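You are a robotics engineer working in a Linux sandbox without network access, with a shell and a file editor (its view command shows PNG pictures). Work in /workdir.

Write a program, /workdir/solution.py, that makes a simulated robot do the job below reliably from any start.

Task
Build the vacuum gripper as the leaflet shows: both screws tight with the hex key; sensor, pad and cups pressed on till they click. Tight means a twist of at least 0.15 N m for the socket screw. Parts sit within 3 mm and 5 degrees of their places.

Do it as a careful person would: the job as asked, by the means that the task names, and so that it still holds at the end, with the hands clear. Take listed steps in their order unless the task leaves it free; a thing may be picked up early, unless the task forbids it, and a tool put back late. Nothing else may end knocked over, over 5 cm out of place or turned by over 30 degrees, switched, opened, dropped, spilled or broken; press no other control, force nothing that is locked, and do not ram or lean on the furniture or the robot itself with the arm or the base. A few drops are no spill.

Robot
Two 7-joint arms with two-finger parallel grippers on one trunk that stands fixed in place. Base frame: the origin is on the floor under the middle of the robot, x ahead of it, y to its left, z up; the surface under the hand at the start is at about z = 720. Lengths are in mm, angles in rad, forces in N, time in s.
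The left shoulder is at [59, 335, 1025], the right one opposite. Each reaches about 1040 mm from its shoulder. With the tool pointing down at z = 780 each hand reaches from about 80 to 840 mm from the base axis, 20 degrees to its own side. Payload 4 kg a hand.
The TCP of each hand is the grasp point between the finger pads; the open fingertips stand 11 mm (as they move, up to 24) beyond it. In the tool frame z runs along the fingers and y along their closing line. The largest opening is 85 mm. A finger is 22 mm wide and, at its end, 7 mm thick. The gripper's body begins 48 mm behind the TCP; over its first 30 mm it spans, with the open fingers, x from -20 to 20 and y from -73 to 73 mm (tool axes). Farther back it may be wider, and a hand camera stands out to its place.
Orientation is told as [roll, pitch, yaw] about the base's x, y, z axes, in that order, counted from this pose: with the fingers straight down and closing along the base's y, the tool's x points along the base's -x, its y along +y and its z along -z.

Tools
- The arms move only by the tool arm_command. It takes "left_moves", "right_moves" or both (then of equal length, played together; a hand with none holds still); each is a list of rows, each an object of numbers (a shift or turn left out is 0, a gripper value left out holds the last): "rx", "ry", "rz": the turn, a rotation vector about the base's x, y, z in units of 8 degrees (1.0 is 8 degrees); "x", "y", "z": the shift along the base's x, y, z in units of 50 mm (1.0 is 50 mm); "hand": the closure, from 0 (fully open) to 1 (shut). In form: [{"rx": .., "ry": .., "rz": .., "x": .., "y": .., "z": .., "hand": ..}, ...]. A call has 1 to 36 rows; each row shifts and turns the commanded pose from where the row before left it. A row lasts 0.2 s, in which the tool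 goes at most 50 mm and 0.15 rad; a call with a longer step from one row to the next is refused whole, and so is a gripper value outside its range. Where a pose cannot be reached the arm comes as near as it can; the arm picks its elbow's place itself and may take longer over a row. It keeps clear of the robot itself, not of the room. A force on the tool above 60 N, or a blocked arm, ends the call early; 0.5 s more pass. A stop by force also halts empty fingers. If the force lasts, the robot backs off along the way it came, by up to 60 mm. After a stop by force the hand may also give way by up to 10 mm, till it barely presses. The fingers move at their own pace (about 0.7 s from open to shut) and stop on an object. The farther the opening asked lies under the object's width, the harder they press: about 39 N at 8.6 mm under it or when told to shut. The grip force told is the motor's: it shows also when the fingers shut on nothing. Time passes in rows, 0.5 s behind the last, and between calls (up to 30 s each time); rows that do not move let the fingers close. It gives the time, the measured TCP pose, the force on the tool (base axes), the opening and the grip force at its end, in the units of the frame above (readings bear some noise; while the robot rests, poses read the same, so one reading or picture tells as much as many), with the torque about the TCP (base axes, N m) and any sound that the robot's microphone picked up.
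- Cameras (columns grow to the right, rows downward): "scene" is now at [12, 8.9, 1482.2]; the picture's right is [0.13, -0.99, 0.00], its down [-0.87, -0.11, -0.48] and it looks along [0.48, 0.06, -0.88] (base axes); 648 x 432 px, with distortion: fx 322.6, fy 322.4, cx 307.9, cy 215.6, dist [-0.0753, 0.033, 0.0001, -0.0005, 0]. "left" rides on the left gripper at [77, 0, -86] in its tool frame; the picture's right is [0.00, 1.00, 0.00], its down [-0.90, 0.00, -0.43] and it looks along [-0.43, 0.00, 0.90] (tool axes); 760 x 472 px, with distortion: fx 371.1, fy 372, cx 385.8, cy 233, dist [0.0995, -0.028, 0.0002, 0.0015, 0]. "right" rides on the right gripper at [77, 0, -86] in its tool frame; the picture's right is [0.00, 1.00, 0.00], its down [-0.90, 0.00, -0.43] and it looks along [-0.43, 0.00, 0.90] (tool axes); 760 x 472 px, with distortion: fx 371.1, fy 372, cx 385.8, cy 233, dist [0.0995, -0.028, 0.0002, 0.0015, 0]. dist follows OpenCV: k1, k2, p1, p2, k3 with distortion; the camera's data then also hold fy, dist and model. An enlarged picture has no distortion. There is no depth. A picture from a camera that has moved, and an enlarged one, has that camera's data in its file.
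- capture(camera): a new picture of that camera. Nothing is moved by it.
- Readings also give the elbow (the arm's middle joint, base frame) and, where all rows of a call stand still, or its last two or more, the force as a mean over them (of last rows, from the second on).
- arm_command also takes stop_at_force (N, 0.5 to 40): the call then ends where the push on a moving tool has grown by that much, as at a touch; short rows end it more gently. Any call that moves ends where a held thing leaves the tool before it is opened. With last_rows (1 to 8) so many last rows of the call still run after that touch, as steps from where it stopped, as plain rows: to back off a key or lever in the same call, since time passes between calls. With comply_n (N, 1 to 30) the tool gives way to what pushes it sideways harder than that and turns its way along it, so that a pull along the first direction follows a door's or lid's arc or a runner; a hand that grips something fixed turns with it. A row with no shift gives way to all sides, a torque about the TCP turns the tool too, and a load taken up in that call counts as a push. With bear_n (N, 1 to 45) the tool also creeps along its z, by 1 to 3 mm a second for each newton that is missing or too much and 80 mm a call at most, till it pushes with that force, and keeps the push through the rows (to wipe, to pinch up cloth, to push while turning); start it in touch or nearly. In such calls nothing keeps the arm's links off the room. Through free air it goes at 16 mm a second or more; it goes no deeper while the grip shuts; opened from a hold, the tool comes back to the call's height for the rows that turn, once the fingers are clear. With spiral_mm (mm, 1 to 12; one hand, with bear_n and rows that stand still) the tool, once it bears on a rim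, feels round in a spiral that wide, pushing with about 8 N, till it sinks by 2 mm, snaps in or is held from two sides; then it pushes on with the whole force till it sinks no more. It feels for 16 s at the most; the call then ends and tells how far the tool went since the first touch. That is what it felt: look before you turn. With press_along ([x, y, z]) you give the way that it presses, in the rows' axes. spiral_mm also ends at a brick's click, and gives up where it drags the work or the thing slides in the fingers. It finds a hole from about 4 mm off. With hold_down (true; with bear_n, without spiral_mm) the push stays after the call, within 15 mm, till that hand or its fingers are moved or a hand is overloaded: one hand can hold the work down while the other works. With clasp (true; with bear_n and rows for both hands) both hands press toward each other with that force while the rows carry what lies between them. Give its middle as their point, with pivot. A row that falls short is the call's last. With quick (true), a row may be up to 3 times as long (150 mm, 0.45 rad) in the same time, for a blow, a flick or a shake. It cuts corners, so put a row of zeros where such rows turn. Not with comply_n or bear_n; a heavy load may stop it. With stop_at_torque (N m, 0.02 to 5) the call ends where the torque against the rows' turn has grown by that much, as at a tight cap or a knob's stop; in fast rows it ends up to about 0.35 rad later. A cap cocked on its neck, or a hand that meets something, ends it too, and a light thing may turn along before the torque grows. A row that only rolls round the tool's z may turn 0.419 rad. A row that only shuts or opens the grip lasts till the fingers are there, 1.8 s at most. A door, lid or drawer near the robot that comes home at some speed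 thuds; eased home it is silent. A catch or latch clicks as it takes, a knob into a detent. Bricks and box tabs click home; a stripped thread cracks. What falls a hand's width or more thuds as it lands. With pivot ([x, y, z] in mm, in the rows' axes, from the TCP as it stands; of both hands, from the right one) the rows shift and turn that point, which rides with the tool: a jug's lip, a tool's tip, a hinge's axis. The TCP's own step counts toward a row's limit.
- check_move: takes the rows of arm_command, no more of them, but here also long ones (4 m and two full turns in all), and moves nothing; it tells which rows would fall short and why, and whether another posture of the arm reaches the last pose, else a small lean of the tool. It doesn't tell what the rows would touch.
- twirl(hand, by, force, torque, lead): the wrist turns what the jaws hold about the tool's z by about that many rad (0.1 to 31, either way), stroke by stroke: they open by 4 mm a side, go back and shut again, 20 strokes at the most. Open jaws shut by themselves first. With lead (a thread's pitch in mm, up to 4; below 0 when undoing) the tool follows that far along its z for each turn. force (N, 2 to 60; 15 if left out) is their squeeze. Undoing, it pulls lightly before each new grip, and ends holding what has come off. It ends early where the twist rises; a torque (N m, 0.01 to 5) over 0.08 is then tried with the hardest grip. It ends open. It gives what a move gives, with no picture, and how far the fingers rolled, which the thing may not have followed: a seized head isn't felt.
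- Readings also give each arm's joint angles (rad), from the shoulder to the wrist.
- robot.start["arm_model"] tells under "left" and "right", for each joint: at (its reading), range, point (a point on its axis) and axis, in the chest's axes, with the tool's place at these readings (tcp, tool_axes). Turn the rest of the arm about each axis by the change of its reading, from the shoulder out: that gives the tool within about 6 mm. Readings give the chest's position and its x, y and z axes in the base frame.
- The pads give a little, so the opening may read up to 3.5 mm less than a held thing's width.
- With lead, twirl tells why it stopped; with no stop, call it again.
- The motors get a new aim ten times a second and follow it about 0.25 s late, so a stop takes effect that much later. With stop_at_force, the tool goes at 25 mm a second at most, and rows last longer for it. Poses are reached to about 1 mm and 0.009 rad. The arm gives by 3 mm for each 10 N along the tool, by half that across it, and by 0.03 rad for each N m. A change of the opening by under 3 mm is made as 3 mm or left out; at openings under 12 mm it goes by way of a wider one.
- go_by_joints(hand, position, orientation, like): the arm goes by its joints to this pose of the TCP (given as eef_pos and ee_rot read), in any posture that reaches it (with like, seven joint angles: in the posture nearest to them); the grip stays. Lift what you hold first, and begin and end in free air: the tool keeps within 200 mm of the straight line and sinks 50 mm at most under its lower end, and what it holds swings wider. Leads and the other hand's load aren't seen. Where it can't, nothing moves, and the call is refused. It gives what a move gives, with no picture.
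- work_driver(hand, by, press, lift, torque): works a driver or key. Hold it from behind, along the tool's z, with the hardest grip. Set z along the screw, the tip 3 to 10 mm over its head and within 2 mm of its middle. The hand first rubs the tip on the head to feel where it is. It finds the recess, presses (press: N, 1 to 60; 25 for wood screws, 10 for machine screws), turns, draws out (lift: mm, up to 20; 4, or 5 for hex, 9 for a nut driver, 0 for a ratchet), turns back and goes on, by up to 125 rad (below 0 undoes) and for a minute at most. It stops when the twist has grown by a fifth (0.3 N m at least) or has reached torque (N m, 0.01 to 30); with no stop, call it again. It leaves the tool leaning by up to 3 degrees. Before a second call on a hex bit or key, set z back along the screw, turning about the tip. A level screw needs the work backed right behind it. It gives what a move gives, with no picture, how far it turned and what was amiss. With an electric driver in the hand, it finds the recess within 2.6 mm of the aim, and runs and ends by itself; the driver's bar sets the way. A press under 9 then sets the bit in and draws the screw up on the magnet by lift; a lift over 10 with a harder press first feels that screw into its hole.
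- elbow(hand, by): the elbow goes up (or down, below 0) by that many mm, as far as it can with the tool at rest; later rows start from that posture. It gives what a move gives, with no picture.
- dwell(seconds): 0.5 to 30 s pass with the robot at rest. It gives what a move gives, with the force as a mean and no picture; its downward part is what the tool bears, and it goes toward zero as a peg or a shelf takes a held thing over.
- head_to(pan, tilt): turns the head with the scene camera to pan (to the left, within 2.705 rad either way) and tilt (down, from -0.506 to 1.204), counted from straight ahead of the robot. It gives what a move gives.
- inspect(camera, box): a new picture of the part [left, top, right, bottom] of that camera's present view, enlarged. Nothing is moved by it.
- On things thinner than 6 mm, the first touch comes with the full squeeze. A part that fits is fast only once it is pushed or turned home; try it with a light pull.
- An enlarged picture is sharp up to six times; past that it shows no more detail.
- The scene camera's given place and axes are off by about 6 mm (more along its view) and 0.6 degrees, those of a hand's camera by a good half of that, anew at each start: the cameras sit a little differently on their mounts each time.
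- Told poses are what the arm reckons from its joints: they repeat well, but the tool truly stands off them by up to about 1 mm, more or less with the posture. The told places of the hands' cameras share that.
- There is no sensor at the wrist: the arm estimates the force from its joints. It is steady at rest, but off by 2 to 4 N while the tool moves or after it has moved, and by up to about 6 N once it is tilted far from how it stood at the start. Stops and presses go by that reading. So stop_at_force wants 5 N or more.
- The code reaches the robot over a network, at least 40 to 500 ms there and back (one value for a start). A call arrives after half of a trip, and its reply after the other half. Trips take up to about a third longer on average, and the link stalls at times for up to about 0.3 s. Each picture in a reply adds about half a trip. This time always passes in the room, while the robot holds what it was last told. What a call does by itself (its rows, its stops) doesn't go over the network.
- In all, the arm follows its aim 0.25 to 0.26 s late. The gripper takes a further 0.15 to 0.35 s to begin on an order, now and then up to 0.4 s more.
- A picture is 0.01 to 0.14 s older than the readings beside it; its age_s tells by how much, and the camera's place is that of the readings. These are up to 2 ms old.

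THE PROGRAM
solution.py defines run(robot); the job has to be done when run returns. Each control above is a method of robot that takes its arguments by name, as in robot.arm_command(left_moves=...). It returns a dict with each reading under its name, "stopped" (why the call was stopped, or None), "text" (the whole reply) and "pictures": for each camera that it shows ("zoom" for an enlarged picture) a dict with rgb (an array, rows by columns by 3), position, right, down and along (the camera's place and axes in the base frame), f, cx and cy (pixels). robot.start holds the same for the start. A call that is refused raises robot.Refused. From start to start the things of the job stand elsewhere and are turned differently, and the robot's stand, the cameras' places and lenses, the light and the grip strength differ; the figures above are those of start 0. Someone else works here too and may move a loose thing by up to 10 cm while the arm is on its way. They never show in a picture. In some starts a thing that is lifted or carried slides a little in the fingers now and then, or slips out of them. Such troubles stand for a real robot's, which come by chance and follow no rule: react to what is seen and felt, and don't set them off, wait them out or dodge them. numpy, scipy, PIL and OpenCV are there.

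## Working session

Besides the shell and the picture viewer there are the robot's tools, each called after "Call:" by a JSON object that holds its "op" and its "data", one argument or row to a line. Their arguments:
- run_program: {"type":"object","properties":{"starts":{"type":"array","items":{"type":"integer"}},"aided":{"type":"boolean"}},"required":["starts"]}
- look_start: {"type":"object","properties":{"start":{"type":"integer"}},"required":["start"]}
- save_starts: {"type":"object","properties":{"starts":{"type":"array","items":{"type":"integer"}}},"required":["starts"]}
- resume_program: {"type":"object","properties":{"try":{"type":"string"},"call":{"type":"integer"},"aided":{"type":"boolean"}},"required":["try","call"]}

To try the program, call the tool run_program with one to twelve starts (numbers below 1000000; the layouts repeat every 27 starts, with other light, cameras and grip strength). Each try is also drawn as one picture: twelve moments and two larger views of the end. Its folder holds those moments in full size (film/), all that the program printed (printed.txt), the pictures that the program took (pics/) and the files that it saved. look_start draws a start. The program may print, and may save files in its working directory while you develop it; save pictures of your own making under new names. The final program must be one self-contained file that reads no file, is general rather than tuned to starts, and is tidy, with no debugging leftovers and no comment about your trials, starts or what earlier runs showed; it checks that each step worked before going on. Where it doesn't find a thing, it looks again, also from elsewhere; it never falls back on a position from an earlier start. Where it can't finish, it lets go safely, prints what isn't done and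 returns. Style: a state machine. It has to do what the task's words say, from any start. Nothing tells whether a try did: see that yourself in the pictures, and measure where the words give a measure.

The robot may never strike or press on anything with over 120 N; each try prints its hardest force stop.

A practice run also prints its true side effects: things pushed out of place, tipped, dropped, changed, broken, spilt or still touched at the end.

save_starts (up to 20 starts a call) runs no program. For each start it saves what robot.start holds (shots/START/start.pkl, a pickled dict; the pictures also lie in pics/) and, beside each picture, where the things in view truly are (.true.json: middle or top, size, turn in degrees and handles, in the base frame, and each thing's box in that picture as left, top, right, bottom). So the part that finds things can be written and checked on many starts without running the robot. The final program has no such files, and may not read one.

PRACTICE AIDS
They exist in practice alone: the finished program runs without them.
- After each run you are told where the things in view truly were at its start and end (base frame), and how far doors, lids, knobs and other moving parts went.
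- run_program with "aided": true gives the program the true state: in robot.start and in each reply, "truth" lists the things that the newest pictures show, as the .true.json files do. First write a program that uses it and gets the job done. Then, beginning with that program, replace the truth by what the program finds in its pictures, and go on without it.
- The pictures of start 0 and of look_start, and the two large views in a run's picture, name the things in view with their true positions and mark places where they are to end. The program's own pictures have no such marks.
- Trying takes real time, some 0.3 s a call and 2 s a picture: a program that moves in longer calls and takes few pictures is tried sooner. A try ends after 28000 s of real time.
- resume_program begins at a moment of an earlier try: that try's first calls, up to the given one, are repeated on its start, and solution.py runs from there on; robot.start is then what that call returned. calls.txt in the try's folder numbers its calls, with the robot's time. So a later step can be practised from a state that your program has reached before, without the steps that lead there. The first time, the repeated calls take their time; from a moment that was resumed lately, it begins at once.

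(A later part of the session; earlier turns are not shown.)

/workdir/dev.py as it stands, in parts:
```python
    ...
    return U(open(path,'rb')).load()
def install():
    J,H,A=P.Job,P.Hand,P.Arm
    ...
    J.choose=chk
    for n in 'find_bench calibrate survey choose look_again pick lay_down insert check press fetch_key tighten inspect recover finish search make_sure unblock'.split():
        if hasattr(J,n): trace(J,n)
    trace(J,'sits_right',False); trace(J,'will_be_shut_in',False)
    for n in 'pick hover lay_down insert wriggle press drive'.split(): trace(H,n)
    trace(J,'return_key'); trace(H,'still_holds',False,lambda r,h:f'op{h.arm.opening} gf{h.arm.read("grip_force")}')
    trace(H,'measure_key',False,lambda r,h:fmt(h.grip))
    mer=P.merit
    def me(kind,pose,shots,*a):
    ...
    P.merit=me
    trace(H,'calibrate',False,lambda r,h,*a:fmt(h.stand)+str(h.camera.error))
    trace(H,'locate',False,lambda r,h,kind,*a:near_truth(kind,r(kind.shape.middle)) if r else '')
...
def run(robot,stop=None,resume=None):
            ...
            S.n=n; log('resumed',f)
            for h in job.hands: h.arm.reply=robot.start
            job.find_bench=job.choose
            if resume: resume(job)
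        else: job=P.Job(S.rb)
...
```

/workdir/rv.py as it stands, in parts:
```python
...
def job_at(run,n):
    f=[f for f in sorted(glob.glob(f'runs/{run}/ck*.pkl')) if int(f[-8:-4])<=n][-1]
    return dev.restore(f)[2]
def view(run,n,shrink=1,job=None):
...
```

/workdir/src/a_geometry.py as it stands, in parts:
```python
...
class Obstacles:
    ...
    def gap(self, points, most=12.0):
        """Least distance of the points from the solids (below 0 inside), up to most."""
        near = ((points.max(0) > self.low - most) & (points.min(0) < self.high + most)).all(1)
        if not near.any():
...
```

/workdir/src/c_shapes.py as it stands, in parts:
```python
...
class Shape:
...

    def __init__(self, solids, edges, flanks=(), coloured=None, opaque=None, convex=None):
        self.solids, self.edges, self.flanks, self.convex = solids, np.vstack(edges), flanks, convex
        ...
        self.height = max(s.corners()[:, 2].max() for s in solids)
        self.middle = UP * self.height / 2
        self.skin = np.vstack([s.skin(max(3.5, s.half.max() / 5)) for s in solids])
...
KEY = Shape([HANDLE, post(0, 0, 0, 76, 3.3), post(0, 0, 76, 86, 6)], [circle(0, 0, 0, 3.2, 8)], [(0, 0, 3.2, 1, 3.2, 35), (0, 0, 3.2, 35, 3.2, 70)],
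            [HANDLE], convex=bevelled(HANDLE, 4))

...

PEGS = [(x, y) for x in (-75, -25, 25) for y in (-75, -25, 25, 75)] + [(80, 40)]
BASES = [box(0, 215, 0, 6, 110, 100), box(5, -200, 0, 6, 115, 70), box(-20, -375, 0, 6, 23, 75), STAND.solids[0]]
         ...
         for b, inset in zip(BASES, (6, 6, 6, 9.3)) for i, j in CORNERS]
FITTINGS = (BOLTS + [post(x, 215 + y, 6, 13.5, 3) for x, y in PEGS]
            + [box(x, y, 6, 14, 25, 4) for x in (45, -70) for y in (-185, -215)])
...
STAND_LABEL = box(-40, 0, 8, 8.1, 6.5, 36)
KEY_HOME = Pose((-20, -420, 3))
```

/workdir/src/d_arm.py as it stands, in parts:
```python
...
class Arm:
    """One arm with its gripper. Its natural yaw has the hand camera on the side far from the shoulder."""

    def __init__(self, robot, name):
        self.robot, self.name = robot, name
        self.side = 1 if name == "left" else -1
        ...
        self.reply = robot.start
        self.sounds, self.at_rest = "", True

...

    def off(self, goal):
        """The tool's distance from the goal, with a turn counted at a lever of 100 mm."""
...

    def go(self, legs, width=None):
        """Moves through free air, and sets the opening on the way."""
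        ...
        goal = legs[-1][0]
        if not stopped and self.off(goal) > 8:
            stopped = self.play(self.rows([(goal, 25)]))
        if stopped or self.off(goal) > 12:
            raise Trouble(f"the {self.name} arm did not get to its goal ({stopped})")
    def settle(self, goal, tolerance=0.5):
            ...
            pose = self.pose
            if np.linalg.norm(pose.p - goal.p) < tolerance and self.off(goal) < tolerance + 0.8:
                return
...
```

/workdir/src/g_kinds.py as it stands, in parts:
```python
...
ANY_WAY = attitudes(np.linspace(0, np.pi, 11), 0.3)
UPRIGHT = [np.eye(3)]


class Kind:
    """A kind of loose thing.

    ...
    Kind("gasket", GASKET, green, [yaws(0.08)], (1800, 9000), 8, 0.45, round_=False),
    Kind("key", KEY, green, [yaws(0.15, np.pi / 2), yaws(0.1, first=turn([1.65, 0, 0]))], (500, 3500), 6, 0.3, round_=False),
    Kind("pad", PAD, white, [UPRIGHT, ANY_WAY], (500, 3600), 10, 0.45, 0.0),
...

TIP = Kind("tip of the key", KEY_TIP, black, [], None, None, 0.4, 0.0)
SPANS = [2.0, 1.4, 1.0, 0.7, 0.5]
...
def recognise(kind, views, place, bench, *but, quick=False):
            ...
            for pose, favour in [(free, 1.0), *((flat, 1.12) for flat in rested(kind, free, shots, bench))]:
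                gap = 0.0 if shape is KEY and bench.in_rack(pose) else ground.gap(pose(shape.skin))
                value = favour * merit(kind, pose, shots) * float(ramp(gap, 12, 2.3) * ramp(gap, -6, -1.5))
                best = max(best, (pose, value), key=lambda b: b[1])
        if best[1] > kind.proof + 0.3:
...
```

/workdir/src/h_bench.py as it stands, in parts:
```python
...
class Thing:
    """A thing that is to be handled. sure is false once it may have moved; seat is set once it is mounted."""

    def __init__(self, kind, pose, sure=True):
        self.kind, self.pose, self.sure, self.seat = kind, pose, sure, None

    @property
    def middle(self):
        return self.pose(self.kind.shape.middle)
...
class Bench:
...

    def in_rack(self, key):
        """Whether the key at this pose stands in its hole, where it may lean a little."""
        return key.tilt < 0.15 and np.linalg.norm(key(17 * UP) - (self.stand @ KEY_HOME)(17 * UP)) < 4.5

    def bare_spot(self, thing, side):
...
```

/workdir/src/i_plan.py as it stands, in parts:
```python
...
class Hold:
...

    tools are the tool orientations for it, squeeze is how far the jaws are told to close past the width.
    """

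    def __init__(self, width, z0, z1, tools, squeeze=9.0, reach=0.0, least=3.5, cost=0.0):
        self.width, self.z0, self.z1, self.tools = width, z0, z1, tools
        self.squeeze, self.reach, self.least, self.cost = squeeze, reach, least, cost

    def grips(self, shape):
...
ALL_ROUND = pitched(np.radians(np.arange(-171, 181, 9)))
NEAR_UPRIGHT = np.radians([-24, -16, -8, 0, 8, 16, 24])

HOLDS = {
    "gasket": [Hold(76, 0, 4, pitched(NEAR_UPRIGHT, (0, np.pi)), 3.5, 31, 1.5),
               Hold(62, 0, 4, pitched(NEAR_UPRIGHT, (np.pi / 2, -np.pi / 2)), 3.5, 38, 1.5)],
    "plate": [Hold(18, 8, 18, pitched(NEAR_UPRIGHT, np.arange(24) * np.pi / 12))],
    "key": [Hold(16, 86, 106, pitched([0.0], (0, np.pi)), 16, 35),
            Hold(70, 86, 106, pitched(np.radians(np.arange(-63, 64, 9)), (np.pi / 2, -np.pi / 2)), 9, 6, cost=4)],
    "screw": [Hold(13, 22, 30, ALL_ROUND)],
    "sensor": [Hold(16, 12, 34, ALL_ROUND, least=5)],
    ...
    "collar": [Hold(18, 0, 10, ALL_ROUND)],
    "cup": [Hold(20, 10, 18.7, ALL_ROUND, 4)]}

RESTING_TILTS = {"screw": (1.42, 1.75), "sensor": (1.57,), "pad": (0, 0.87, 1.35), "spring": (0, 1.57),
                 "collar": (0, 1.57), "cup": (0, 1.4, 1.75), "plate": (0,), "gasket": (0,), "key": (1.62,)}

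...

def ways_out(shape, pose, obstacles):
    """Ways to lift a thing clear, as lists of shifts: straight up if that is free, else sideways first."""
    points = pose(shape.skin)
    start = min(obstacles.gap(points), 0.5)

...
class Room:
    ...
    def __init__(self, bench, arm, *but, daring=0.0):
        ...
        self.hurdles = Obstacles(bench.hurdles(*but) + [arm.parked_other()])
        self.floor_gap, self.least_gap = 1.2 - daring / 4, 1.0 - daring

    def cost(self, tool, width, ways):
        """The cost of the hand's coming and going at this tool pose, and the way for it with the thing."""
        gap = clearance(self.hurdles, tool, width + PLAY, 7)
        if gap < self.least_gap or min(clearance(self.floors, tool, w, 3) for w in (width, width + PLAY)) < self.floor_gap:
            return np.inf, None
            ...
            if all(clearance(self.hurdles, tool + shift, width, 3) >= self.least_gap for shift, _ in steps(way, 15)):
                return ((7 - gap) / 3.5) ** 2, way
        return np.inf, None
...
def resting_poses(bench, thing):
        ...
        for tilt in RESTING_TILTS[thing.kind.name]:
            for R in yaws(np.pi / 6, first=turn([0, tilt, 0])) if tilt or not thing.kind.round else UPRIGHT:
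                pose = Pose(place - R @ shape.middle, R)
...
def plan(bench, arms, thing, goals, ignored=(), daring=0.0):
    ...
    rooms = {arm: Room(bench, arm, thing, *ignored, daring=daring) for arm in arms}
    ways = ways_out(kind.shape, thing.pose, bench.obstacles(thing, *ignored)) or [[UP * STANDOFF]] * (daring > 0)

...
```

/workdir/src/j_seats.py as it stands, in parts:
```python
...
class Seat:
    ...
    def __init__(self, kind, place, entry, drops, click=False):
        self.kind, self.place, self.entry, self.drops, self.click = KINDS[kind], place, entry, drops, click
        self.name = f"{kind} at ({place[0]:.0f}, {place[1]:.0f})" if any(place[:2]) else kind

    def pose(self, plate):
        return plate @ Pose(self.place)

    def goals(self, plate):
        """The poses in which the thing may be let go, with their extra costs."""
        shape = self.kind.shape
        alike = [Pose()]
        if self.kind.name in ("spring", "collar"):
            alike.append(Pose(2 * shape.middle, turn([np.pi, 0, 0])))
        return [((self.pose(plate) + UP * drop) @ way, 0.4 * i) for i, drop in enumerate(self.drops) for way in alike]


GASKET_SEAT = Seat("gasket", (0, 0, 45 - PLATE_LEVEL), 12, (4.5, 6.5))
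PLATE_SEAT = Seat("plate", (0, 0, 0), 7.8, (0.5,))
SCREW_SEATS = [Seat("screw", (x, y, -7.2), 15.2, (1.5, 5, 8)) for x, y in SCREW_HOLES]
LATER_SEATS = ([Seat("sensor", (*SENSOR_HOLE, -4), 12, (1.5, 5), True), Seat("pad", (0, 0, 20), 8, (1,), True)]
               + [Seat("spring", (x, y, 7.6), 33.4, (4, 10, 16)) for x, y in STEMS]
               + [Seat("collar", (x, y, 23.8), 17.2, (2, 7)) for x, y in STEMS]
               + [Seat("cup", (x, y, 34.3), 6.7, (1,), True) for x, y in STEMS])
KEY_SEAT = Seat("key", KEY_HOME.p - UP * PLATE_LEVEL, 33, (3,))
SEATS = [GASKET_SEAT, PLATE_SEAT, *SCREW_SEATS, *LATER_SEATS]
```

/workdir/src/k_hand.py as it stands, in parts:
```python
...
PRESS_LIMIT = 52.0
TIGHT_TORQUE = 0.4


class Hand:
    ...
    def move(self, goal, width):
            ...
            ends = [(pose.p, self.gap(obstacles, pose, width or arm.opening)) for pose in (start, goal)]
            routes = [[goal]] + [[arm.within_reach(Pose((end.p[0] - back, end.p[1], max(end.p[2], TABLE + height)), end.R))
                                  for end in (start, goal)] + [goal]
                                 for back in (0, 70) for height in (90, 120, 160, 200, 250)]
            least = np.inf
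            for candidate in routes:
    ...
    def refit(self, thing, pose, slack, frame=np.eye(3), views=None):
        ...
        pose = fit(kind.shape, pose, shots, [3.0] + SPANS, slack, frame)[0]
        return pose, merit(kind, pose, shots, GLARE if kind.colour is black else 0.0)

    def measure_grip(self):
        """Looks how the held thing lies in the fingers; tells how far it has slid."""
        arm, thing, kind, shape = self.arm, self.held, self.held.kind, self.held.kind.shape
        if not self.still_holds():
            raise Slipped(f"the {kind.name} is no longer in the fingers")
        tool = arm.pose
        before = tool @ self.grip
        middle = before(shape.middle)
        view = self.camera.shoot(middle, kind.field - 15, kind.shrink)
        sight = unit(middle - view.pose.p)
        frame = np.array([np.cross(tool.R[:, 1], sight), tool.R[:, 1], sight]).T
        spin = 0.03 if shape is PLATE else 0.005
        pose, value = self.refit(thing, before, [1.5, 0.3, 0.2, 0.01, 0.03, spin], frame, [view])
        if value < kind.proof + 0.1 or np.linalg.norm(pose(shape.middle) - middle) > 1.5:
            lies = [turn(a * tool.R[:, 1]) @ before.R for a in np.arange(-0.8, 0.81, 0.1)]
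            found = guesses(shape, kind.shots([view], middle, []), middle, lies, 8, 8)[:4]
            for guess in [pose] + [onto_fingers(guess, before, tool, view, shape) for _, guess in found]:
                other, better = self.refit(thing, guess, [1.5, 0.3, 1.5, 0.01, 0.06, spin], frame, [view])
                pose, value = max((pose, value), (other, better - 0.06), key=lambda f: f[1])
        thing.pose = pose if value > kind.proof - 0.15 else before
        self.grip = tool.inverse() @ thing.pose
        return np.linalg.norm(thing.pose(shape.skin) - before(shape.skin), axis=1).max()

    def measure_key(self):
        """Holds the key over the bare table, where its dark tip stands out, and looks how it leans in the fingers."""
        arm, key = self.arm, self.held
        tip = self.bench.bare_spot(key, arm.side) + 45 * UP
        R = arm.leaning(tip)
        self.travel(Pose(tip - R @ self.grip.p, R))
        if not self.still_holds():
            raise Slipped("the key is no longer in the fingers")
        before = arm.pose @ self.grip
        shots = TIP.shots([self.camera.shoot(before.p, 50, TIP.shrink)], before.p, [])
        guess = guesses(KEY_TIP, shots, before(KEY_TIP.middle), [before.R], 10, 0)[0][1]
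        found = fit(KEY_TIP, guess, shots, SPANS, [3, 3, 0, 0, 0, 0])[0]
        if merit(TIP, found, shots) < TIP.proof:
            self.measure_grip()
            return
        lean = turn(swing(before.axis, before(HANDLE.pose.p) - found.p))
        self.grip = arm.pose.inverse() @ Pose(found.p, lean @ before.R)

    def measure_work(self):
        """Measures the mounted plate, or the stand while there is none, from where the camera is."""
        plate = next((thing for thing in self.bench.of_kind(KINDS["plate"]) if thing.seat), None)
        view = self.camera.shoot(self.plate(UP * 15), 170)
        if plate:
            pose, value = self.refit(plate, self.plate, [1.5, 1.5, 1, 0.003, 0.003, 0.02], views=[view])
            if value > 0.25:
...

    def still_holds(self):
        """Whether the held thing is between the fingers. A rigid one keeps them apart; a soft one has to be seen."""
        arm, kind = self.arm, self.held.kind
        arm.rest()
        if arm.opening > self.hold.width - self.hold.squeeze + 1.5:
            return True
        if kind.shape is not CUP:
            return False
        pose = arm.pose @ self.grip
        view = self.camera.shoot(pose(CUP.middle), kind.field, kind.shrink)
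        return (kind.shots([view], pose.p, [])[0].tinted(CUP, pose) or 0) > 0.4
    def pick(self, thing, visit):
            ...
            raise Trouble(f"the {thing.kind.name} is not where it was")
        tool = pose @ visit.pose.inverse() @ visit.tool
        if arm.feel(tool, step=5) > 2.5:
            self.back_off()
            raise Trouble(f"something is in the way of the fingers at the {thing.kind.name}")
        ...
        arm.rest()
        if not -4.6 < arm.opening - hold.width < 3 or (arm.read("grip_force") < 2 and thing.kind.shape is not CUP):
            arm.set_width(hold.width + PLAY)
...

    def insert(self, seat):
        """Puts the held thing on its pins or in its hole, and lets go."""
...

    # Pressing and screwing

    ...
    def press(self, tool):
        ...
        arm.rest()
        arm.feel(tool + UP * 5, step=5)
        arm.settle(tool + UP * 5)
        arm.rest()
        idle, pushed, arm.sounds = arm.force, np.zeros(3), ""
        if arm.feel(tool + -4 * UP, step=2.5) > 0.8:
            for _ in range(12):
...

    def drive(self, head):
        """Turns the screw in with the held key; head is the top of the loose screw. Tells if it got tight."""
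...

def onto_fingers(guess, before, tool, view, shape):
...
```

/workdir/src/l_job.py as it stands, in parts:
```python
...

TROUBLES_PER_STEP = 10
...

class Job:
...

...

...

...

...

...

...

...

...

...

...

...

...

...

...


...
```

```bash
cd /workdir && cp -r src src_016 && cat > /tmp/e1.py <<'E'
import sys; sys.path.insert(0,'/workdir')
from sub import sub,cut
# geometry
sub('a_geometry.py','''    @property
    def axis(self):''','''    def distance(self, other):
        """How far the poses are apart, with a turn counted at a lever of 100 mm."""
        return np.linalg.norm(self.p - other.p) + 100 * Rotation.from_matrix(self.R @ other.R.T).magnitude()

    @property
    def axis(self):''')
sub('a_geometry.py','''        near = ((points.max(0) > self.low - most) & (points.min(0) < self.high + most)).all(1)''',
'''        near = ((points.max(0, initial=-np.inf) > self.low - most) & (points.min(0, initial=np.inf) < self.high + most)).all(1)''')
# shapes
sub('c_shapes.py','coloured=None, opaque=None, convex=None):','coloured=None, opaque=None, convex=None, middle=0.5):')
sub('c_shapes.py','self.middle = UP * self.height / 2','self.middle = UP * self.height * middle')
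sub('c_shapes.py','[HANDLE], convex=bevelled(HANDLE, 4))','[HANDLE], convex=bevelled(HANDLE, 4), middle=0.75)')
sub('c_shapes.py','''KEY_HOME = Pose((-20, -420, 3))''','''KEY_HOME = Pose((-20, -420, 3))
PEGS_AND_HOLES = np.array([*STEMS, *SCREW_HOLES, SENSOR_HOLE, (0, 0), (0, 27), (0, -27), *PEGS, SOCKET.pose.p[:2], KEY_HOME.p[:2]])''')
sub('c_shapes.py','PEGS = [(x, y) for x in (-75, -25, 25) for y in (-75, -25, 25, 75)] + [(80, 40)]','PEGS = [(x, y) for x in (-75, -25, 25) for y in (140, 190, 240, 290)] + [(80, 255)]')
sub('c_shapes.py','post(x, 215 + y, 6, 13.5, 3)','post(x, y, 6, 13.5, 3)')
# arm
cut('d_arm.py','    def off(self, goal):','    def go(self','')
sub('d_arm.py','self.off(goal) > 8','self.pose.distance(goal) > 8')
sub('d_arm.py','self.off(goal) > 12','self.pose.distance(goal) > 12')
sub('d_arm.py','self.off(goal) < tolerance','pose.distance(goal) < tolerance')
sub('d_arm.py','''    """One arm with its gripper. Its natural yaw has the hand camera on the side far from the shoulder."""''',
'''    """One arm with its gripper. Its natural yaw has the hand camera on the side far from the shoulder.

    sounds is what has been heard during its moves; tried lists the tool poses at which the present step has been tried.
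    """''')
sub('d_arm.py','self.sounds, self.at_rest = "", True','self.sounds, self.tried, self.at_rest = "", [], True')
# kinds
sub('g_kinds.py','''[yaws(0.15, np.pi / 2), yaws(0.1, first=turn([1.65, 0, 0]))], (500, 3500)''','''KEY_LIES, (350, 3500)''')
sub('g_kinds.py','''UPRIGHT = [np.eye(3)]
''','''UPRIGHT = [np.eye(3)]
KEY_LIES = [yaws(0.15, np.pi / 2), yaws(0.1, first=turn([np.pi / 2, 0, 0])),
            [R for tilt in (1.25, 1.57, 1.9, np.pi) for roll in (-0.5, 0, 0.5)
             for R in yaws(0.2, first=turn([tilt, 0, 0]) @ turn(UP * roll))]]
''')
cut('g_kinds.py','TIP = Kind("tip of the key"','SPANS = ','')
sub('g_kinds.py','''                gap = 0.0 if shape is KEY and bench.in_rack(pose) else ground.gap(pose(shape.skin))
                value = favour * merit(kind, pose, shots) * float(ramp(gap, 12, 2.3) * ramp(gap, -6, -1.5))
''','''                borne = ramp(ground.gap(pose(shape.skin)), 12, 2.3) * ramp(ground.gap(bench.bare_skin(shape, pose)), -6, -1.5)
                value = favour * merit(kind, pose, shots) * float(borne)
''')
# bench
sub('h_bench.py','''    def in_rack(self, key):
        """Whether the key at this pose stands in its hole, where it may lean a little."""
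        return key.tilt < 0.15 and np.linalg.norm(key(17 * UP) - (self.stand @ KEY_HOME)(17 * UP)) < 4.5
''','''    def bare_skin(self, shape, pose):
        """Points on a thing's surface, but for those where it may sit on a peg or in a hole."""
        points = pose(shape.skin)
        return points[np.linalg.norm(self.stand.local(points)[:, None, :2] - PEGS_AND_HOLES, axis=2).min(1) > 7.6]

    def in_rack(self, key):
        """Whether the key at this pose stands in its hole as it should; it may lean a little there."""
        off = np.linalg.norm(key(17 * UP) - (self.stand @ KEY_HOME)(17 * UP))
        return off < 4.5 and key.tilt < 0.15 and abs(np.sin(key.yaw)) < 0.3
''')
# plan
sub('i_plan.py','''    tools are the tool orientations for it, squeeze is how far the jaws are told to close past the width.
    """

    def __init__(self, width, z0, z1, tools, squeeze=9.0, reach=0.0, least=3.5, cost=0.0):
        self.width, self.z0, self.z1, self.tools = width, z0, z1, tools
        self.squeeze, self.reach, self.least, self.cost = squeeze, reach, least, cost
''','''    tools are the tool orientations for it. squeeze is how far the jaws are told to close past the width,
    give is how far they may really get, least is the least length of the faces that the pads must cover.
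    """

    def __init__(self, width, z0, z1, tools, squeeze=9.0, reach=0.0, least=3.5, give=4.6, cost=0.0):
        self.width, self.z0, self.z1, self.tools = width, z0, z1, tools
        self.squeeze, self.reach, self.least, self.give, self.cost = squeeze, reach, least, give, cost
''')
sub('i_plan.py','''NEAR_UPRIGHT = np.radians([-24, -16, -8, 0, 8, 16, 24])
''','''NEAR_UPRIGHT = np.radians([-24, -16, -8, 0, 8, 16, 24])
ACROSS_KEY = pitched(np.radians(np.arange(-135, 136, 9)), (np.pi / 2, -np.pi / 2))
KEY_FROM_BEHIND = Hold(16, 86, 106, pitched([0.0], (0, np.pi)), 16, 35)
''')
cut('i_plan.py','    "key": [Hold(16','    "screw": [Hold','''    "key": [KEY_FROM_BEHIND, Hold(70, 86, 106, ACROSS_KEY, 9, 6, cost=3), Hold(6.4, 44, 76, ACROSS_KEY, 6.4, least=10, cost=4)],
''')
sub('i_plan.py','Hold(20, 10, 18.7, ALL_ROUND, 4)','Hold(20, 10, 18.7, ALL_ROUND, 8.5, give=7)')
sub('i_plan.py','"key": (1.62,)','"key": (1.57,)')
sub('i_plan.py','first=turn([0, tilt, 0])) if tilt','first=turn([tilt, 0, 0])) if tilt')
sub('i_plan.py','''def ways_out(shape, pose, obstacles):
    """Ways to lift a thing clear, as lists of shifts: straight up if that is free, else sideways first."""
    points = pose(shape.skin)
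''','''def ways_out(points, obstacles):
    """Ways to lift a thing's points clear, as lists of shifts: straight up if that is free, else sideways first."""
''')
sub('i_plan.py','ways_out(kind.shape, thing.pose, bench.obstacles(thing, *ignored)) or','ways_out(bench.bare_skin(kind.shape, thing.pose), bench.obstacles(thing, *ignored)) or')
sub('i_plan.py','''        self.floor_gap, self.least_gap = 1.2 - daring / 4, 1.0 - daring
''','''        self.floor_gap, self.least_gap, self.tried = 1.2 - daring / 4, 1.0 - daring, arm.tried
''')
sub('i_plan.py','''        gap = clearance(self.hurdles, tool, width + PLAY, 7)
        if gap''','''        gap = min(clearance(self.hurdles, tool, w, 7) for w in (width, width + PLAY))
        if gap''')
sub('i_plan.py','return ((7 - gap) / 3.5) ** 2, way','return ((7 - gap) / 3.5) ** 2 + 2 * sum(tool.distance(tried) < 25 for tried in self.tried), way')
# seats
cut('j_seats.py','        self.name = f"{kind} at','GASKET_SEAT = ','''        self.name = f"{kind} at ({place[0]:.0f}, {place[1]:.0f})" if any(place[:2]) else kind
        self.reversible = kind in ("spring", "collar")

    def pose(self, plate):
        return plate @ Pose(self.place)

    def goals(self, plate):
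        """The poses in which the thing may be let go, with their extra costs. The key may be set right later."""
        ways = [(Pose(), 0.0)] + [(Pose(2 * self.kind.shape.middle, turn([np.pi, 0, 0])), 0.0)] * self.reversible
        if self.kind.shape is KEY:
            ways += [(Pose(R=turn(UP * a)), 5.0 - 3 * (a == np.pi)) for a in np.pi * (np.arange(1, 16) / 8)]
        return [((self.pose(plate) + UP * drop) @ way, 0.4 * i + extra) for i, drop in enumerate(self.drops) for way, extra in ways]

    def has(self, pose, plate):
        """Whether a thing at this pose sits in the seat or, if it has to click, is ready to be pressed home."""
        middle = self.kind.shape.middle
        x, y, z = self.pose(plate).local(pose(middle)) - middle
        tilt = min(pose.tilt, np.pi - pose.tilt) if self.reversible else pose.tilt
        twist = 0.0 if self.kind.round else abs(wrap(pose.yaw - plate.yaw))
        return np.hypot(x, y) < 2.2 and -2.5 < z < (self.entry - 2 if self.click else 2.8) and max(tilt, twist) < 0.1


''')
sub('j_seats.py','33, (3,))','33, (3, 12))')
E
python3 /tmp/e1.py && python3 -c "import prog"
```

```text
(no output)
```

```bash
cd /workdir && cat > /tmp/e2.py <<'E'
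import sys; sys.path.insert(0,'/workdir')
from sub import sub,cut
sub('j_seats.py','''            ways += [(Pose(R=turn(UP * a)), 5.0 - 3 * (a == np.pi)) for a in np.pi * (np.arange(1, 16) / 8)]
        return [((self.pose(plate) + UP * drop) @ way, 0.4 * i + extra) for i, drop in enumerate(self.drops) for way, extra in ways]
''','''            ways += [(Pose(R=turn(UP * i * np.pi / 8)), 2.0 if i == 8 else 5.0) for i in range(1, 16)]
        return [((self.pose(plate) + UP * drop) @ way, (drop - self.drops[0]) / 4 + extra) for drop in self.drops for way, extra in ways]
''')
F='k_hand.py'
sub(F,'''TIGHT_TORQUE = 0.4
''','''TIGHT_TORQUE = 0.4
PROBES = sorted(((1.6 * i + 0.8 * (j % 2), 1.4 * j) for i in range(-5, 6) for j in range(-2, 3)), key=lambda p: np.hypot(p[0], 1.5 * p[1]))
''')
sub(F,'''            routes = [[goal]] + [[arm.within_reach(Pose((end.p[0] - back, end.p[1], max(end.p[2], TABLE + height)), end.R))
                                  for end in (start, goal)] + [goal]
                                 for back in (0, 70) for height in (90, 120, 160, 200, 250)]
''','''            routes = [[goal]] + [[arm.within_reach(end + (-back, arm.side * aside, max(TABLE + height - end.p[2], 0)))
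                                  for end in (start, goal)] + [goal]
                                 for back, aside in ((0, 0), (70, 0), (0, 120)) for height in (90, 120, 160, 200, 250)]
''')
sub(F,'GLARE if kind.colour is black else 0.0','GLARE if kind.colour in (black, white) else 0.0')
cut(F,'    def measure_grip(self):','    def measure_work(self):','''    def measure_grip(self):
        """Looks how the held thing lies in the fingers; tells how far it has slid. A cup is pressed oval there."""
        arm, thing, kind, shape = self.arm, self.held, self.held.kind, self.held.kind.shape
        self.check_hold()
        tool = arm.pose
        closing = tool.R[:, 1]
        squashed = np.eye(3) - np.outer(closing, closing) * max(1 - arm.opening / 21.7, 0) * (shape is CUP)
        thing.pose = tool @ self.grip
        middle = thing.middle
        before = Pose(middle - squashed @ thing.pose.R @ shape.middle, squashed @ thing.pose.R)
        view = self.camera.shoot(middle, kind.field - 15, kind.shrink)
        sight = unit(middle - view.pose.p)
        frame = np.array([np.cross(closing, sight), closing, sight]).T
        spin = 0.03 if shape is PLATE else 0.005
        pose, value = self.refit(thing, before, [1.5, 0.3, 0.2, 0.01, 0.03, spin], frame, [view])
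        if value < kind.proof + 0.1 or np.linalg.norm(pose(shape.middle) - middle) > 1.5:
            lies = [turn(a * closing) @ before.R for a in np.arange(-0.8, 0.81, 0.1)]
            found = guesses(shape, kind.shots([view], middle, []), middle, lies, 8, 8)[:4]
            for guess in [pose] + [onto_fingers(guess, before, tool, view, shape) for _, guess in found]:
                other, better = self.refit(thing, guess, [1.5, 0.3, 1.5, 0.01, 0.06, spin], frame, [view])
                pose, value = max((pose, value), (other, better - 0.06), key=lambda f: f[1])
        if value < kind.proof - 0.15:
            return 0.0
        thing.pose = Pose(pose.p, Rotation.from_matrix(np.linalg.solve(squashed, pose.R)).as_matrix())
        self.grip = tool.inverse() @ thing.pose
        return np.linalg.norm(pose(shape.skin) - before(shape.skin), axis=1).max()

    def measure_key(self):
        """Finds the tip of the key that is held from behind: by a touch on the bare table, and by a look at it there."""
        arm = self.arm
        spot = np.array([*self.bench.bare_spot(self.held, arm.side)[:2], TABLE])
        R = arm.leaning(spot)
        tool = Pose(spot - R @ self.grip.p, R)
        self.travel(tool + 35 * UP)
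        self.check_hold()
        short = arm.feel(tool + -8 * UP, step=4)
        arm.rest()
        key = arm.pose @ self.grip
        if 2 < short < 24:
            self.grip = arm.pose.inverse() @ (key + UP * (TABLE - key.p[2]))
        arm.go([(tool + 45 * UP, 15)])
        self.check_hold()
        key = arm.pose @ self.grip
        shot = Shot(self.camera.shoot(key.p, 50, 2), key.p, KEY_TIP.radius, screens=[HANDLE.moved(key)])
        guess = guesses(KEY_TIP, [shot], key(KEY_TIP.middle), [key.R], 10, 0)[0][1]
        tip, share, _ = fit(KEY_TIP, guess, [shot], SPANS, [3, 3, 0, 0, 0, 0])
        if share > 0.65 and abs(arm.pose.local(tip.p)[1]) < 2.5:
            self.grip = arm.pose.inverse() @ tip

''')
sub(F,'''        view = self.camera.shoot(self.plate(UP * 15), 170)
''','''        view = self.camera.shoot(self.plate(UP * 15), 170)
        self.held.pose = self.arm.pose @ self.grip
''')
cut(F,'    def still_holds(self):','    def pick(self','''    def still_holds(self):
        """Whether the held thing keeps the fingers from closing as far as they are told."""
        self.arm.rest()
        return self.arm.opening > self.hold.width - self.hold.squeeze + 1.5

    def check_hold(self):
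        if not self.still_holds():
            raise Slipped(f"the {self.held.kind.name} is no longer in the fingers")

''')
sub(F,'''        tool = pose @ visit.pose.inverse() @ visit.tool
''','''        tool = pose @ visit.pose.inverse() @ visit.tool
        arm.tried.append(tool)
''')
sub(F,'''        if not -4.6 < arm.opening - hold.width < 3 or (arm.read("grip_force") < 2 and thing.kind.shape is not CUP):''',
'''        if not -hold.give < arm.opening - hold.width < 3 or arm.read("grip_force") < 2:''')
cut(F,'    def insert(self, seat):','    # Pressing and screwing','''    def put_down_here(self):
        """Lowers the held thing till it touches something, and lets go."""
        self.arm.feel(self.arm.pose + UP * (TABLE - self.arm.pose.p[2]), step=5)
        self.let_go()

    def insert(self, seat):
        """Puts the held thing on its pins or in its hole, and lets go. Where it meets a rim, it is tried a little aside."""
        arm, middle, on_work = self.arm, seat.kind.shape.middle, seat is not KEY_SEAT
        frame = self.plate if on_work else self.stand + UP * PLATE_LEVEL
        visit = self.hover(seat.goals(frame), seat.entry - seat.drops[0] + 22)
        arm.tried.append(visit.tool)
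        depth = seat.entry - (visit.pose(middle) - seat.pose(frame)(middle))[2]
        closing, goal = unit(visit.tool.R[:, 1] * [1, 1, 0]), visit.pose
        for attempt, (across, along) in enumerate(PROBES[:7 if on_work else 29]):
            if on_work:
                if attempt and self.measure_grip() > 3:
                    raise Slipped(f"the {seat.kind.name} has slid in the fingers")
                self.measure_work()
                goal = self.plate @ frame.inverse() @ visit.pose
            if self.lower(goal @ self.grip.inverse() + (across * np.cross(closing, UP) + along * closing), depth):
                self.let_go()
                return
            arm.go([(arm.pose + UP * (24 if on_work else 9), 10)])
        raise Trouble(f"the {seat.kind.name} does not go into its place")

    def lower(self, tool, depth):
        """Lowers the held thing straight to this tool pose, over the last depth mm of which it is guided; tells if it went in."""
        arm, above = self.arm, tool + UP * (depth + 4)
        if arm.feel(above, step=5) > 2:
            return False
        arm.settle(above, 0.35)
        return arm.feel(tool, step=3 if depth < 15 else 5) < depth - min(0.35 * depth, 10)

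''')
cut(F,'        idle, pushed, arm.sounds = ','        if arm.feel(tool + -4','        idle, pushed = arm.force, np.zeros(3)\n')
cut(F,'    def drive(self, head):','def onto_fingers','''    def drive(self, screw):
        """Turns the screw in with the held key, and keeps track of how far it has sunk; tells if it got tight."""
        arm, seat = self.arm, screw.seat
        self.travel(arm.within_reach(self.over_screw(screw.pose(UP * SCREW.height) + 40 * UP), 729))
        self.check_hold()
        self.measure_work()
        loose = seat.pose(self.plate)(UP * SCREW.height)
        tip = loose + UP * (6 - min(screw.sunk, SCREW_TRAVEL - 2))
        if arm.feel(self.over_screw(tip), step=5) > 3:
            self.back_off()
            raise Trouble("the key met something over the screw")
        for _ in range(8):
            twist = wrap(lean_and_yaw(arm.pose.R)[1] - arm.azimuth(loose) - np.pi)
            arm.settle(self.over_screw(tip, twist))
            stopped = arm.call("work_driver", hand=arm.name, by=90, press=10, lift=5, torque=TIGHT_TORQUE)
            screw.sunk += arm.reply["turned"] * SCREW_PITCH / (2 * np.pi)
            if stopped:
                break
            tip = arm.pose(self.grip.p) + 4.5 * UP
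        down = arm.pose(self.grip.p)[2] < loose[2] - SCREW_TRAVEL - 2
        self.back_off(35)
        return "twist has" in (stopped or "") and down


''')
sub('h_bench.py','''    """A thing that is to be handled. sure is false once it may have moved; seat is set once it is mounted."""''',
'''    """A thing that is to be handled.

    sure is false once it may have moved, seat is set once it is mounted, sunk is how far a screw has been turned in.
    """''')
sub('h_bench.py','self.kind, self.pose, self.sure, self.seat = kind, pose, sure, None','self.kind, self.pose, self.sure, self.seat, self.sunk = kind, pose, sure, None, 0.0')

F='l_job.py'
sub(F,'TROUBLES_PER_STEP = 10\n','TROUBLES_PER_STEP = 15\nSEATED = 0.55\n')
sub(F,'0.0, HOLDS["key"][0]) for R in HOLDS["key"][0].tools]','0.0, KEY_FROM_BEHIND) for R in KEY_FROM_BEHIND.tools]')
sub(F,'self.troubles = self.searches = 0\n        self.slipped','self.troubles = self.searches = self.presses = 0\n        self.slipped')
sub(F,'''            self.search([thing.kind], thing.middle, 140)

    def errand''','''            for thorough in (False, True):
                self.search([thing.kind], thing.middle, 150, thorough)

    def errand''')
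sub(F,'''        bench = self.bench
        points = bench.stand([(x, y, 15)''','''        bench, kinds = self.bench, [kind for kind in kinds if self.missing(kind)]
        if not kinds:
            return
        points = bench.stand([(x, y, 15)''')
sub(F,'''        kinds = [kind for kind in kinds if self.missing(kind)]
        for kind, seen''','''        for kind, seen''')
cut(F,'    def sits_right(self','    # The states','''    def sits_right(self, hand, views):
        """Whether the pictures show the thing in its seat."""
        pose, value = hand.refit(self.thing, self.seat.pose(hand.plate), [0.8, 0.8, 2, 0.02, 0.02, 0.02], views=views)
        return value > SEATED and self.seat.has(pose, hand.plate)

    def start_afresh(self):
        """Forgets the tries at a step once there is headway."""
        self.troubles = self.searches = self.presses = 0
        for arm in self.arms:
            arm.sounds, arm.tried = "", []

''')
sub(F,'''        place = self.seat.pose(self.right.plate).p
        things.sort(key=lambda thing: np.linalg.norm(thing.middle - place))
''','''        place = self.seat.pose(self.right.plate).p
        things.sort(key=lambda thing: np.linalg.norm(thing.middle - place))
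        if self.seat is not KEY_SEAT and self.seat.has(things[0].pose, self.right.plate) and self.presses < 3:
            self.thing = things[0]
            return self.fasten
        if np.linalg.norm(things[0].middle - place) < 30:
            things = things[:1]
''')
cut(F,'    def look_again(self):','    def pick(self)','''    def look_again(self):
        """Looks at the seat, then searches round the stand and over the whole table, from ever other sides."""
        self.searches += 1
        if self.searches > 5:
            print(f"no {self.seat.kind.name} is found")
            return self.finish
        if self.searches == 1:
            self.bench.things.append(Thing(self.seat.kind, self.seat.pose(self.right.plate), sure=False))
        else:
            self.search([self.seat.kind], self.bench.stand.p, np.inf, thorough=self.searches > 2)
        return self.choose

''')
cut(F,'    def insert(self):','    def check(self)','''    def insert(self):
        self.presses = 0
        for arm in self.arms:
            arm.sounds = ""
        self.hand.insert(self.seat)
        return self.check

''')
sub(F,'''                thing.sure, thing.seat = True, seat
                return self.press if seat.click and "snap" not in hand.arm.sounds else self.tick_off
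''','''                return self.fasten
''')
cut(F,'    def press(self):','    def recover(self)','''    def fasten(self):
        """Presses the seated thing home if it has to click and has not yet."""
        if self.seat.click and not any("snap" in arm.sounds for arm in self.arms):
            self.presses += 1
            self.thing.sure = False
            poses = [(*hand.pressing_pose(self.thing, self.seat), hand) for hand in self.hands]
            _, tool, hand = min(poses, key=lambda p: p[0] + 1.5 * p[2].parked)
            if not tool or not hand.press(tool):
                raise Trouble(f"the {self.seat.name} did not click")
        self.thing.sure, self.thing.seat, self.done[self.seat] = True, self.seat, self.thing
        self.start_afresh()
        return self.choose

    def fetch_key(self):
        hand, self.thing = self.right, self.bench.of_kind(KEY_SEAT.kind)[0]
        self.take = best_visit(self.bench, hand.arm, self.thing, KEY_GRIPS, [(self.thing.pose, 0.0)])
        if not self.take:
            self.thing.sure = False
            raise Trouble("the key cannot be reached")
        hand.pick(self.thing, self.take)
        return self.tighten

    def tighten(self):
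        """Tightens the next screw. One that does not turn at all is looked at again."""
        hand, seat = self.right, next(seat for seat in SCREW_SEATS if seat not in self.tight)
        screw = self.done[seat]
        for _ in range(3):
            hand.measure_key()
            if np.linalg.norm((hand.grip.p - KEY_GRIPS[0][0].p) * [1, 1, 0.3]) > 3:
                raise Trouble("the key has slid in the fingers")
            if hand.drive(screw):
                self.tight.add(seat)
                screw.pose += -SCREW_TRAVEL * UP
                self.start_afresh()
                return self.tighten if len(self.tight) < len(SCREW_SEATS) else self.return_key
        if screw.sunk < 0.5:
            del self.done[seat]
            screw.sure, screw.seat = False, None
        raise Trouble(f"the {seat.name} does not get tight")

    def return_key(self):
        if self.hand.hold is KEY_FROM_BEHIND:
            self.hand.measure_key()
        self.hand.insert(KEY_SEAT)
        return self.choose

''')
cut(F,'        hand = self.hand\n        if hand and hand.held:','    def report(self)','''        hand = self.hand
        if not hand or not hand.held:
            return self.choose
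        thing = hand.held
        if not hand.still_holds():
            thing.pose, hand.held = hand.arm.pose @ hand.grip, None
            seat = next(seat for seat in (self.seat, KEY_SEAT, *SEATS) if seat.kind is thing.kind).pose(hand.plate)
            at_seat = np.linalg.norm((thing.pose.p - seat.p)[:2]) < 20
            thing.pose = seat if at_seat else thing.pose + UP * (TABLE + 12 - thing.middle[2])
            hand.back_off()
        elif self.troubles % 4 and hand.hold is KEY_FROM_BEHIND:
            return self.return_key
        elif self.troubles % 4 and self.slipped:
            return self.carry
        else:
            hand.lay_down(resting_poses(self.bench, thing))
        return self.choose

    def finish(self):
        for hand in self.hands:
            if hand.held:
                try:
                    hand.lay_down(resting_poses(self.bench, hand.held))
                except Trouble:
                    hand.put_down_here()
        for hand in self.hands:
            hand.park()
        return self.report

''')
E
python3 /tmp/e2.py && python3 -c "import prog" && grep -n "KEY_GRIPS =" src/l_job.py
```

```text
7:KEY_GRIPS = [(Pose((0, 0, KEY.height - 36 + fingertip(16)), R), 0.0, KEY_FROM_BEHIND) for R in KEY_FROM_BEHIND.tools]
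```

```bash
cd /workdir && cat > /tmp/e3.py <<'E'
import sys; sys.path.insert(0,'/workdir')
from sub import sub,cut
F='l_job.py'
sub(F,'KEY_GRIPS = [(Pose((0, 0, KEY.height - 36 + fingertip(16)), R), 0.0','KEY_REACH = KEY.height - 36 + fingertip(16)\nKEY_GRIPS = [(Pose(KEY_REACH * UP, R), 0.0')
sub(F,'hand.grip.p - KEY_GRIPS[0][0].p','hand.grip.p - KEY_REACH * UP')
sub(F,'elif self.troubles % 4 and hand.hold is KEY_FROM_BEHIND:','elif hand.hold is KEY_FROM_BEHIND:')
sub(F,'self.seat.pose(self.right.plate).p)[:2]) < 1\n','self.seat.pose(self.right.plate).p)[:2]) < 20\n')
sub('k_hand.py','''        arm.feel(tool + UP * 5, step=5)
        arm.settle(tool + UP * 5)
''','''        if arm.feel(tool + UP * 5, step=5) < 2:
            arm.settle(tool + UP * 5)
''')
F='/workdir/dev.py'
sub(F,"insert check press fetch_key","insert check fasten fetch_key")
sub(F,"lay_down insert wriggle press drive","lay_down insert press drive")
cut(F,"    mer=P.merit","    trace(H,'calibrate'","""    fit=P.fit
    def ft(shape,pose,shots,*a,**k):
        r=fit(shape,pose,shots,*a,**k)
        if shape is P.KEY_TIP: log('tip',r[1],S.job.right.arm.pose.local(r[0].p)); overlay('tip',[shots[0].view],shape,r[0],f'{r[1]:.2f}')
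        return r
    P.fit=ft
    trace(H,'lower',False)
""")
sub(F,"""            for h in job.hands: h.arm.reply=robot.start
""","""            for h in job.hands: h.arm.reply=robot.start
            upgrade(job)
""")
sub(F,"def install():","""def upgrade(job):
    job.__dict__.setdefault('presses',0)
    for h in job.hands: h.arm.__dict__.setdefault('tried',[])
    for t in job.bench.things if job.bench else []: t.__dict__.setdefault('sunk',0.)
    return job
def install():""")
sub('/workdir/rv.py','return dev.restore(f)[2]','return dev.upgrade(dev.restore(f)[2])')
E
python3 /tmp/e3.py && cat > t25.py <<'E'
# key plans offline: random lying keys
from rv import *
import sys,time
from multiprocessing import Pool
def desc(v):
    l,y=P.lean_and_yaw(v.tool.R); g=v.pose.inverse()@v.tool
    return f"{v.arm.name[0]} lean{np.degrees(np.linalg.norm(l)):.0f} tw{P.wrap(y-v.arm.azimuth(v.tool.p)-np.pi):.1f}"
def chain(job,key):
    out=''; t0=time.time()
    for i in range(5):
        try: job.errand([key],P.KEY_SEAT.goals(job.right.stand+P.UP*P.PLATE_LEVEL))
        except P.Trouble as e: return out+' FAIL'
        a,b=job.take,job.leave; g=a.pose.inverse()@a.tool
        out+=f" [{job.thing.kind.name} w{a.hold.width} p{np.degrees(P.angle(g.axis,-P.UP)):.0f} {desc(a)} -> {desc(b)} t{np.degrees(b.pose.tilt):.0f} y{np.degrees(b.pose.yaw):.0f}]"
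        job.thing.pose=b.pose
        if job.bench.in_rack(key.pose+-P.UP*2) or job.bench.in_rack(key.pose+-P.UP*11): break
    return out+f' {time.time()-t0:.0f}s'
def one(a):
    run,n,seed=a; job=job_at(run,n); key=job.bench.of_kind(P.KINDS['key'])[0]
    if seed:
        rng=np.random.default_rng(seed)
        while 1:
            R=P.turn(P.UP*rng.uniform(-3.14,3.14))@P.turn([np.pi/2,0,0]); c=job.bench.stand((rng.uniform(-300,80),rng.uniform(-520,0),0)); c[2]=job.bench.floor_under(c)+8.3
            key.pose=P.Pose(c-R@(0,0,96),R)
            if job.bench.obstacles(key).gap(key.pose(P.KEY.skin))>0: break
    return f'{run} {job.bench.stand.local(key.pose((0,0,96))).round()} dir{np.degrees(np.arctan2(key.pose.axis[1],key.pose.axis[0])):.0f}'+chain(job,key)
if __name__=='__main__':
  print(len(P.grips_of('key').p))
  for r in Pool(2).imap(one,[('016_start0',641,0),('016_start4',531,0),('016_start8',369,0)]+[(r,n,s) for s in range(1,6) for r,n in (('016_start4',531),('016_start8',369))]): print(r,flush=True)
E
timeout 560 python3 t25.py
```

```text
2156
016_start0 [-225. -115.    9.] dir131 [key w70 p45 r lean45 tw1.8 -> r lean45 tw-1.4 t0 y0] 0s
016_start4 [-106. -114.   13.] dir-165 [key w70 p90 r lean6 tw-0.2 -> r lean0 tw0.9 t90 y30] [key w70 p54 r lean36 tw0.9 -> r lean54 tw1.8 t0 y0] 1s
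016_start8 [-268. -242.    8.] dir165 [key w70 p90 l lean0 tw0.9 -> l lean0 tw-1.4 t90 y120] [key w70 p45 r lean45 tw0.4 -> r lean45 tw-1.4 t0 y0] 1s
016_start4 [  61. -445.    8.] dir-86 [key w70 p63 r lean27 tw1.9 -> r lean63 tw1.8 t0 y0] 0s
016_start8 [  61. -445.    8.] dir-86 [key w70 p63 r lean27 tw1.9 -> r lean63 tw1.8 t0 y0] 0s
016_start4 [-187.  -97.    8.] dir-176 [key w70 p90 l lean0 tw1.0 -> l lean0 tw-0.5 t90 y-180] [key w70 p45 r lean45 tw0.8 -> r lean45 tw-1.4 t0 y0] 1s
016_start8 [-279. -377.    8.] dir158 [key w70 p63 l lean27 tw0.9 -> l lean27 tw-0.9 t90 y150] [key w70 p45 r lean45 tw0.9 -> r lean45 tw-1.4 t0 y0] 1s
016_start4 [-210. -103.    8.] dir121 [key w70 p45 r lean45 tw1.5 -> r lean45 tw-1.4 t0 y0] 0s
016_start8 [-264. -295.    8.] dir-60 [key w70 p45 r lean45 tw-1.1 -> r lean45 tw-1.4 t0 y0] 0s
016_start4 [-106.  -12.    8.] dir69 [key w6.4 p99 l lean9 tw-1.1 -> l lean9 tw-0.5 t90 y-180] [key w70 p45 r lean45 tw0.8 -> r lean45 tw-1.4 t0 y0] 3s
016_start8 [-234.  -67.    8.] dir19 [key w70 p54 r lean36 tw-0.3 -> r lean54 tw-1.4 t0 y0] 0s
016_start4 [   7. -252.   14.] dir20 [key w70 p72 r lean18 tw0.2 -> r lean18 tw-0.2 t90 y120] [key w70 p45 r lean45 tw-0.2 -> r lean45 tw-1.4 t0 y0] 1s
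016_start8 [   7. -252.   14.] dir20 [key w70 p63 r lean27 tw0.2 -> r lean27 tw-0.1 t90 y90] [key w70 p45 r lean45 tw-0.1 -> r lean45 tw-1.4 t0 y0] 1s
```

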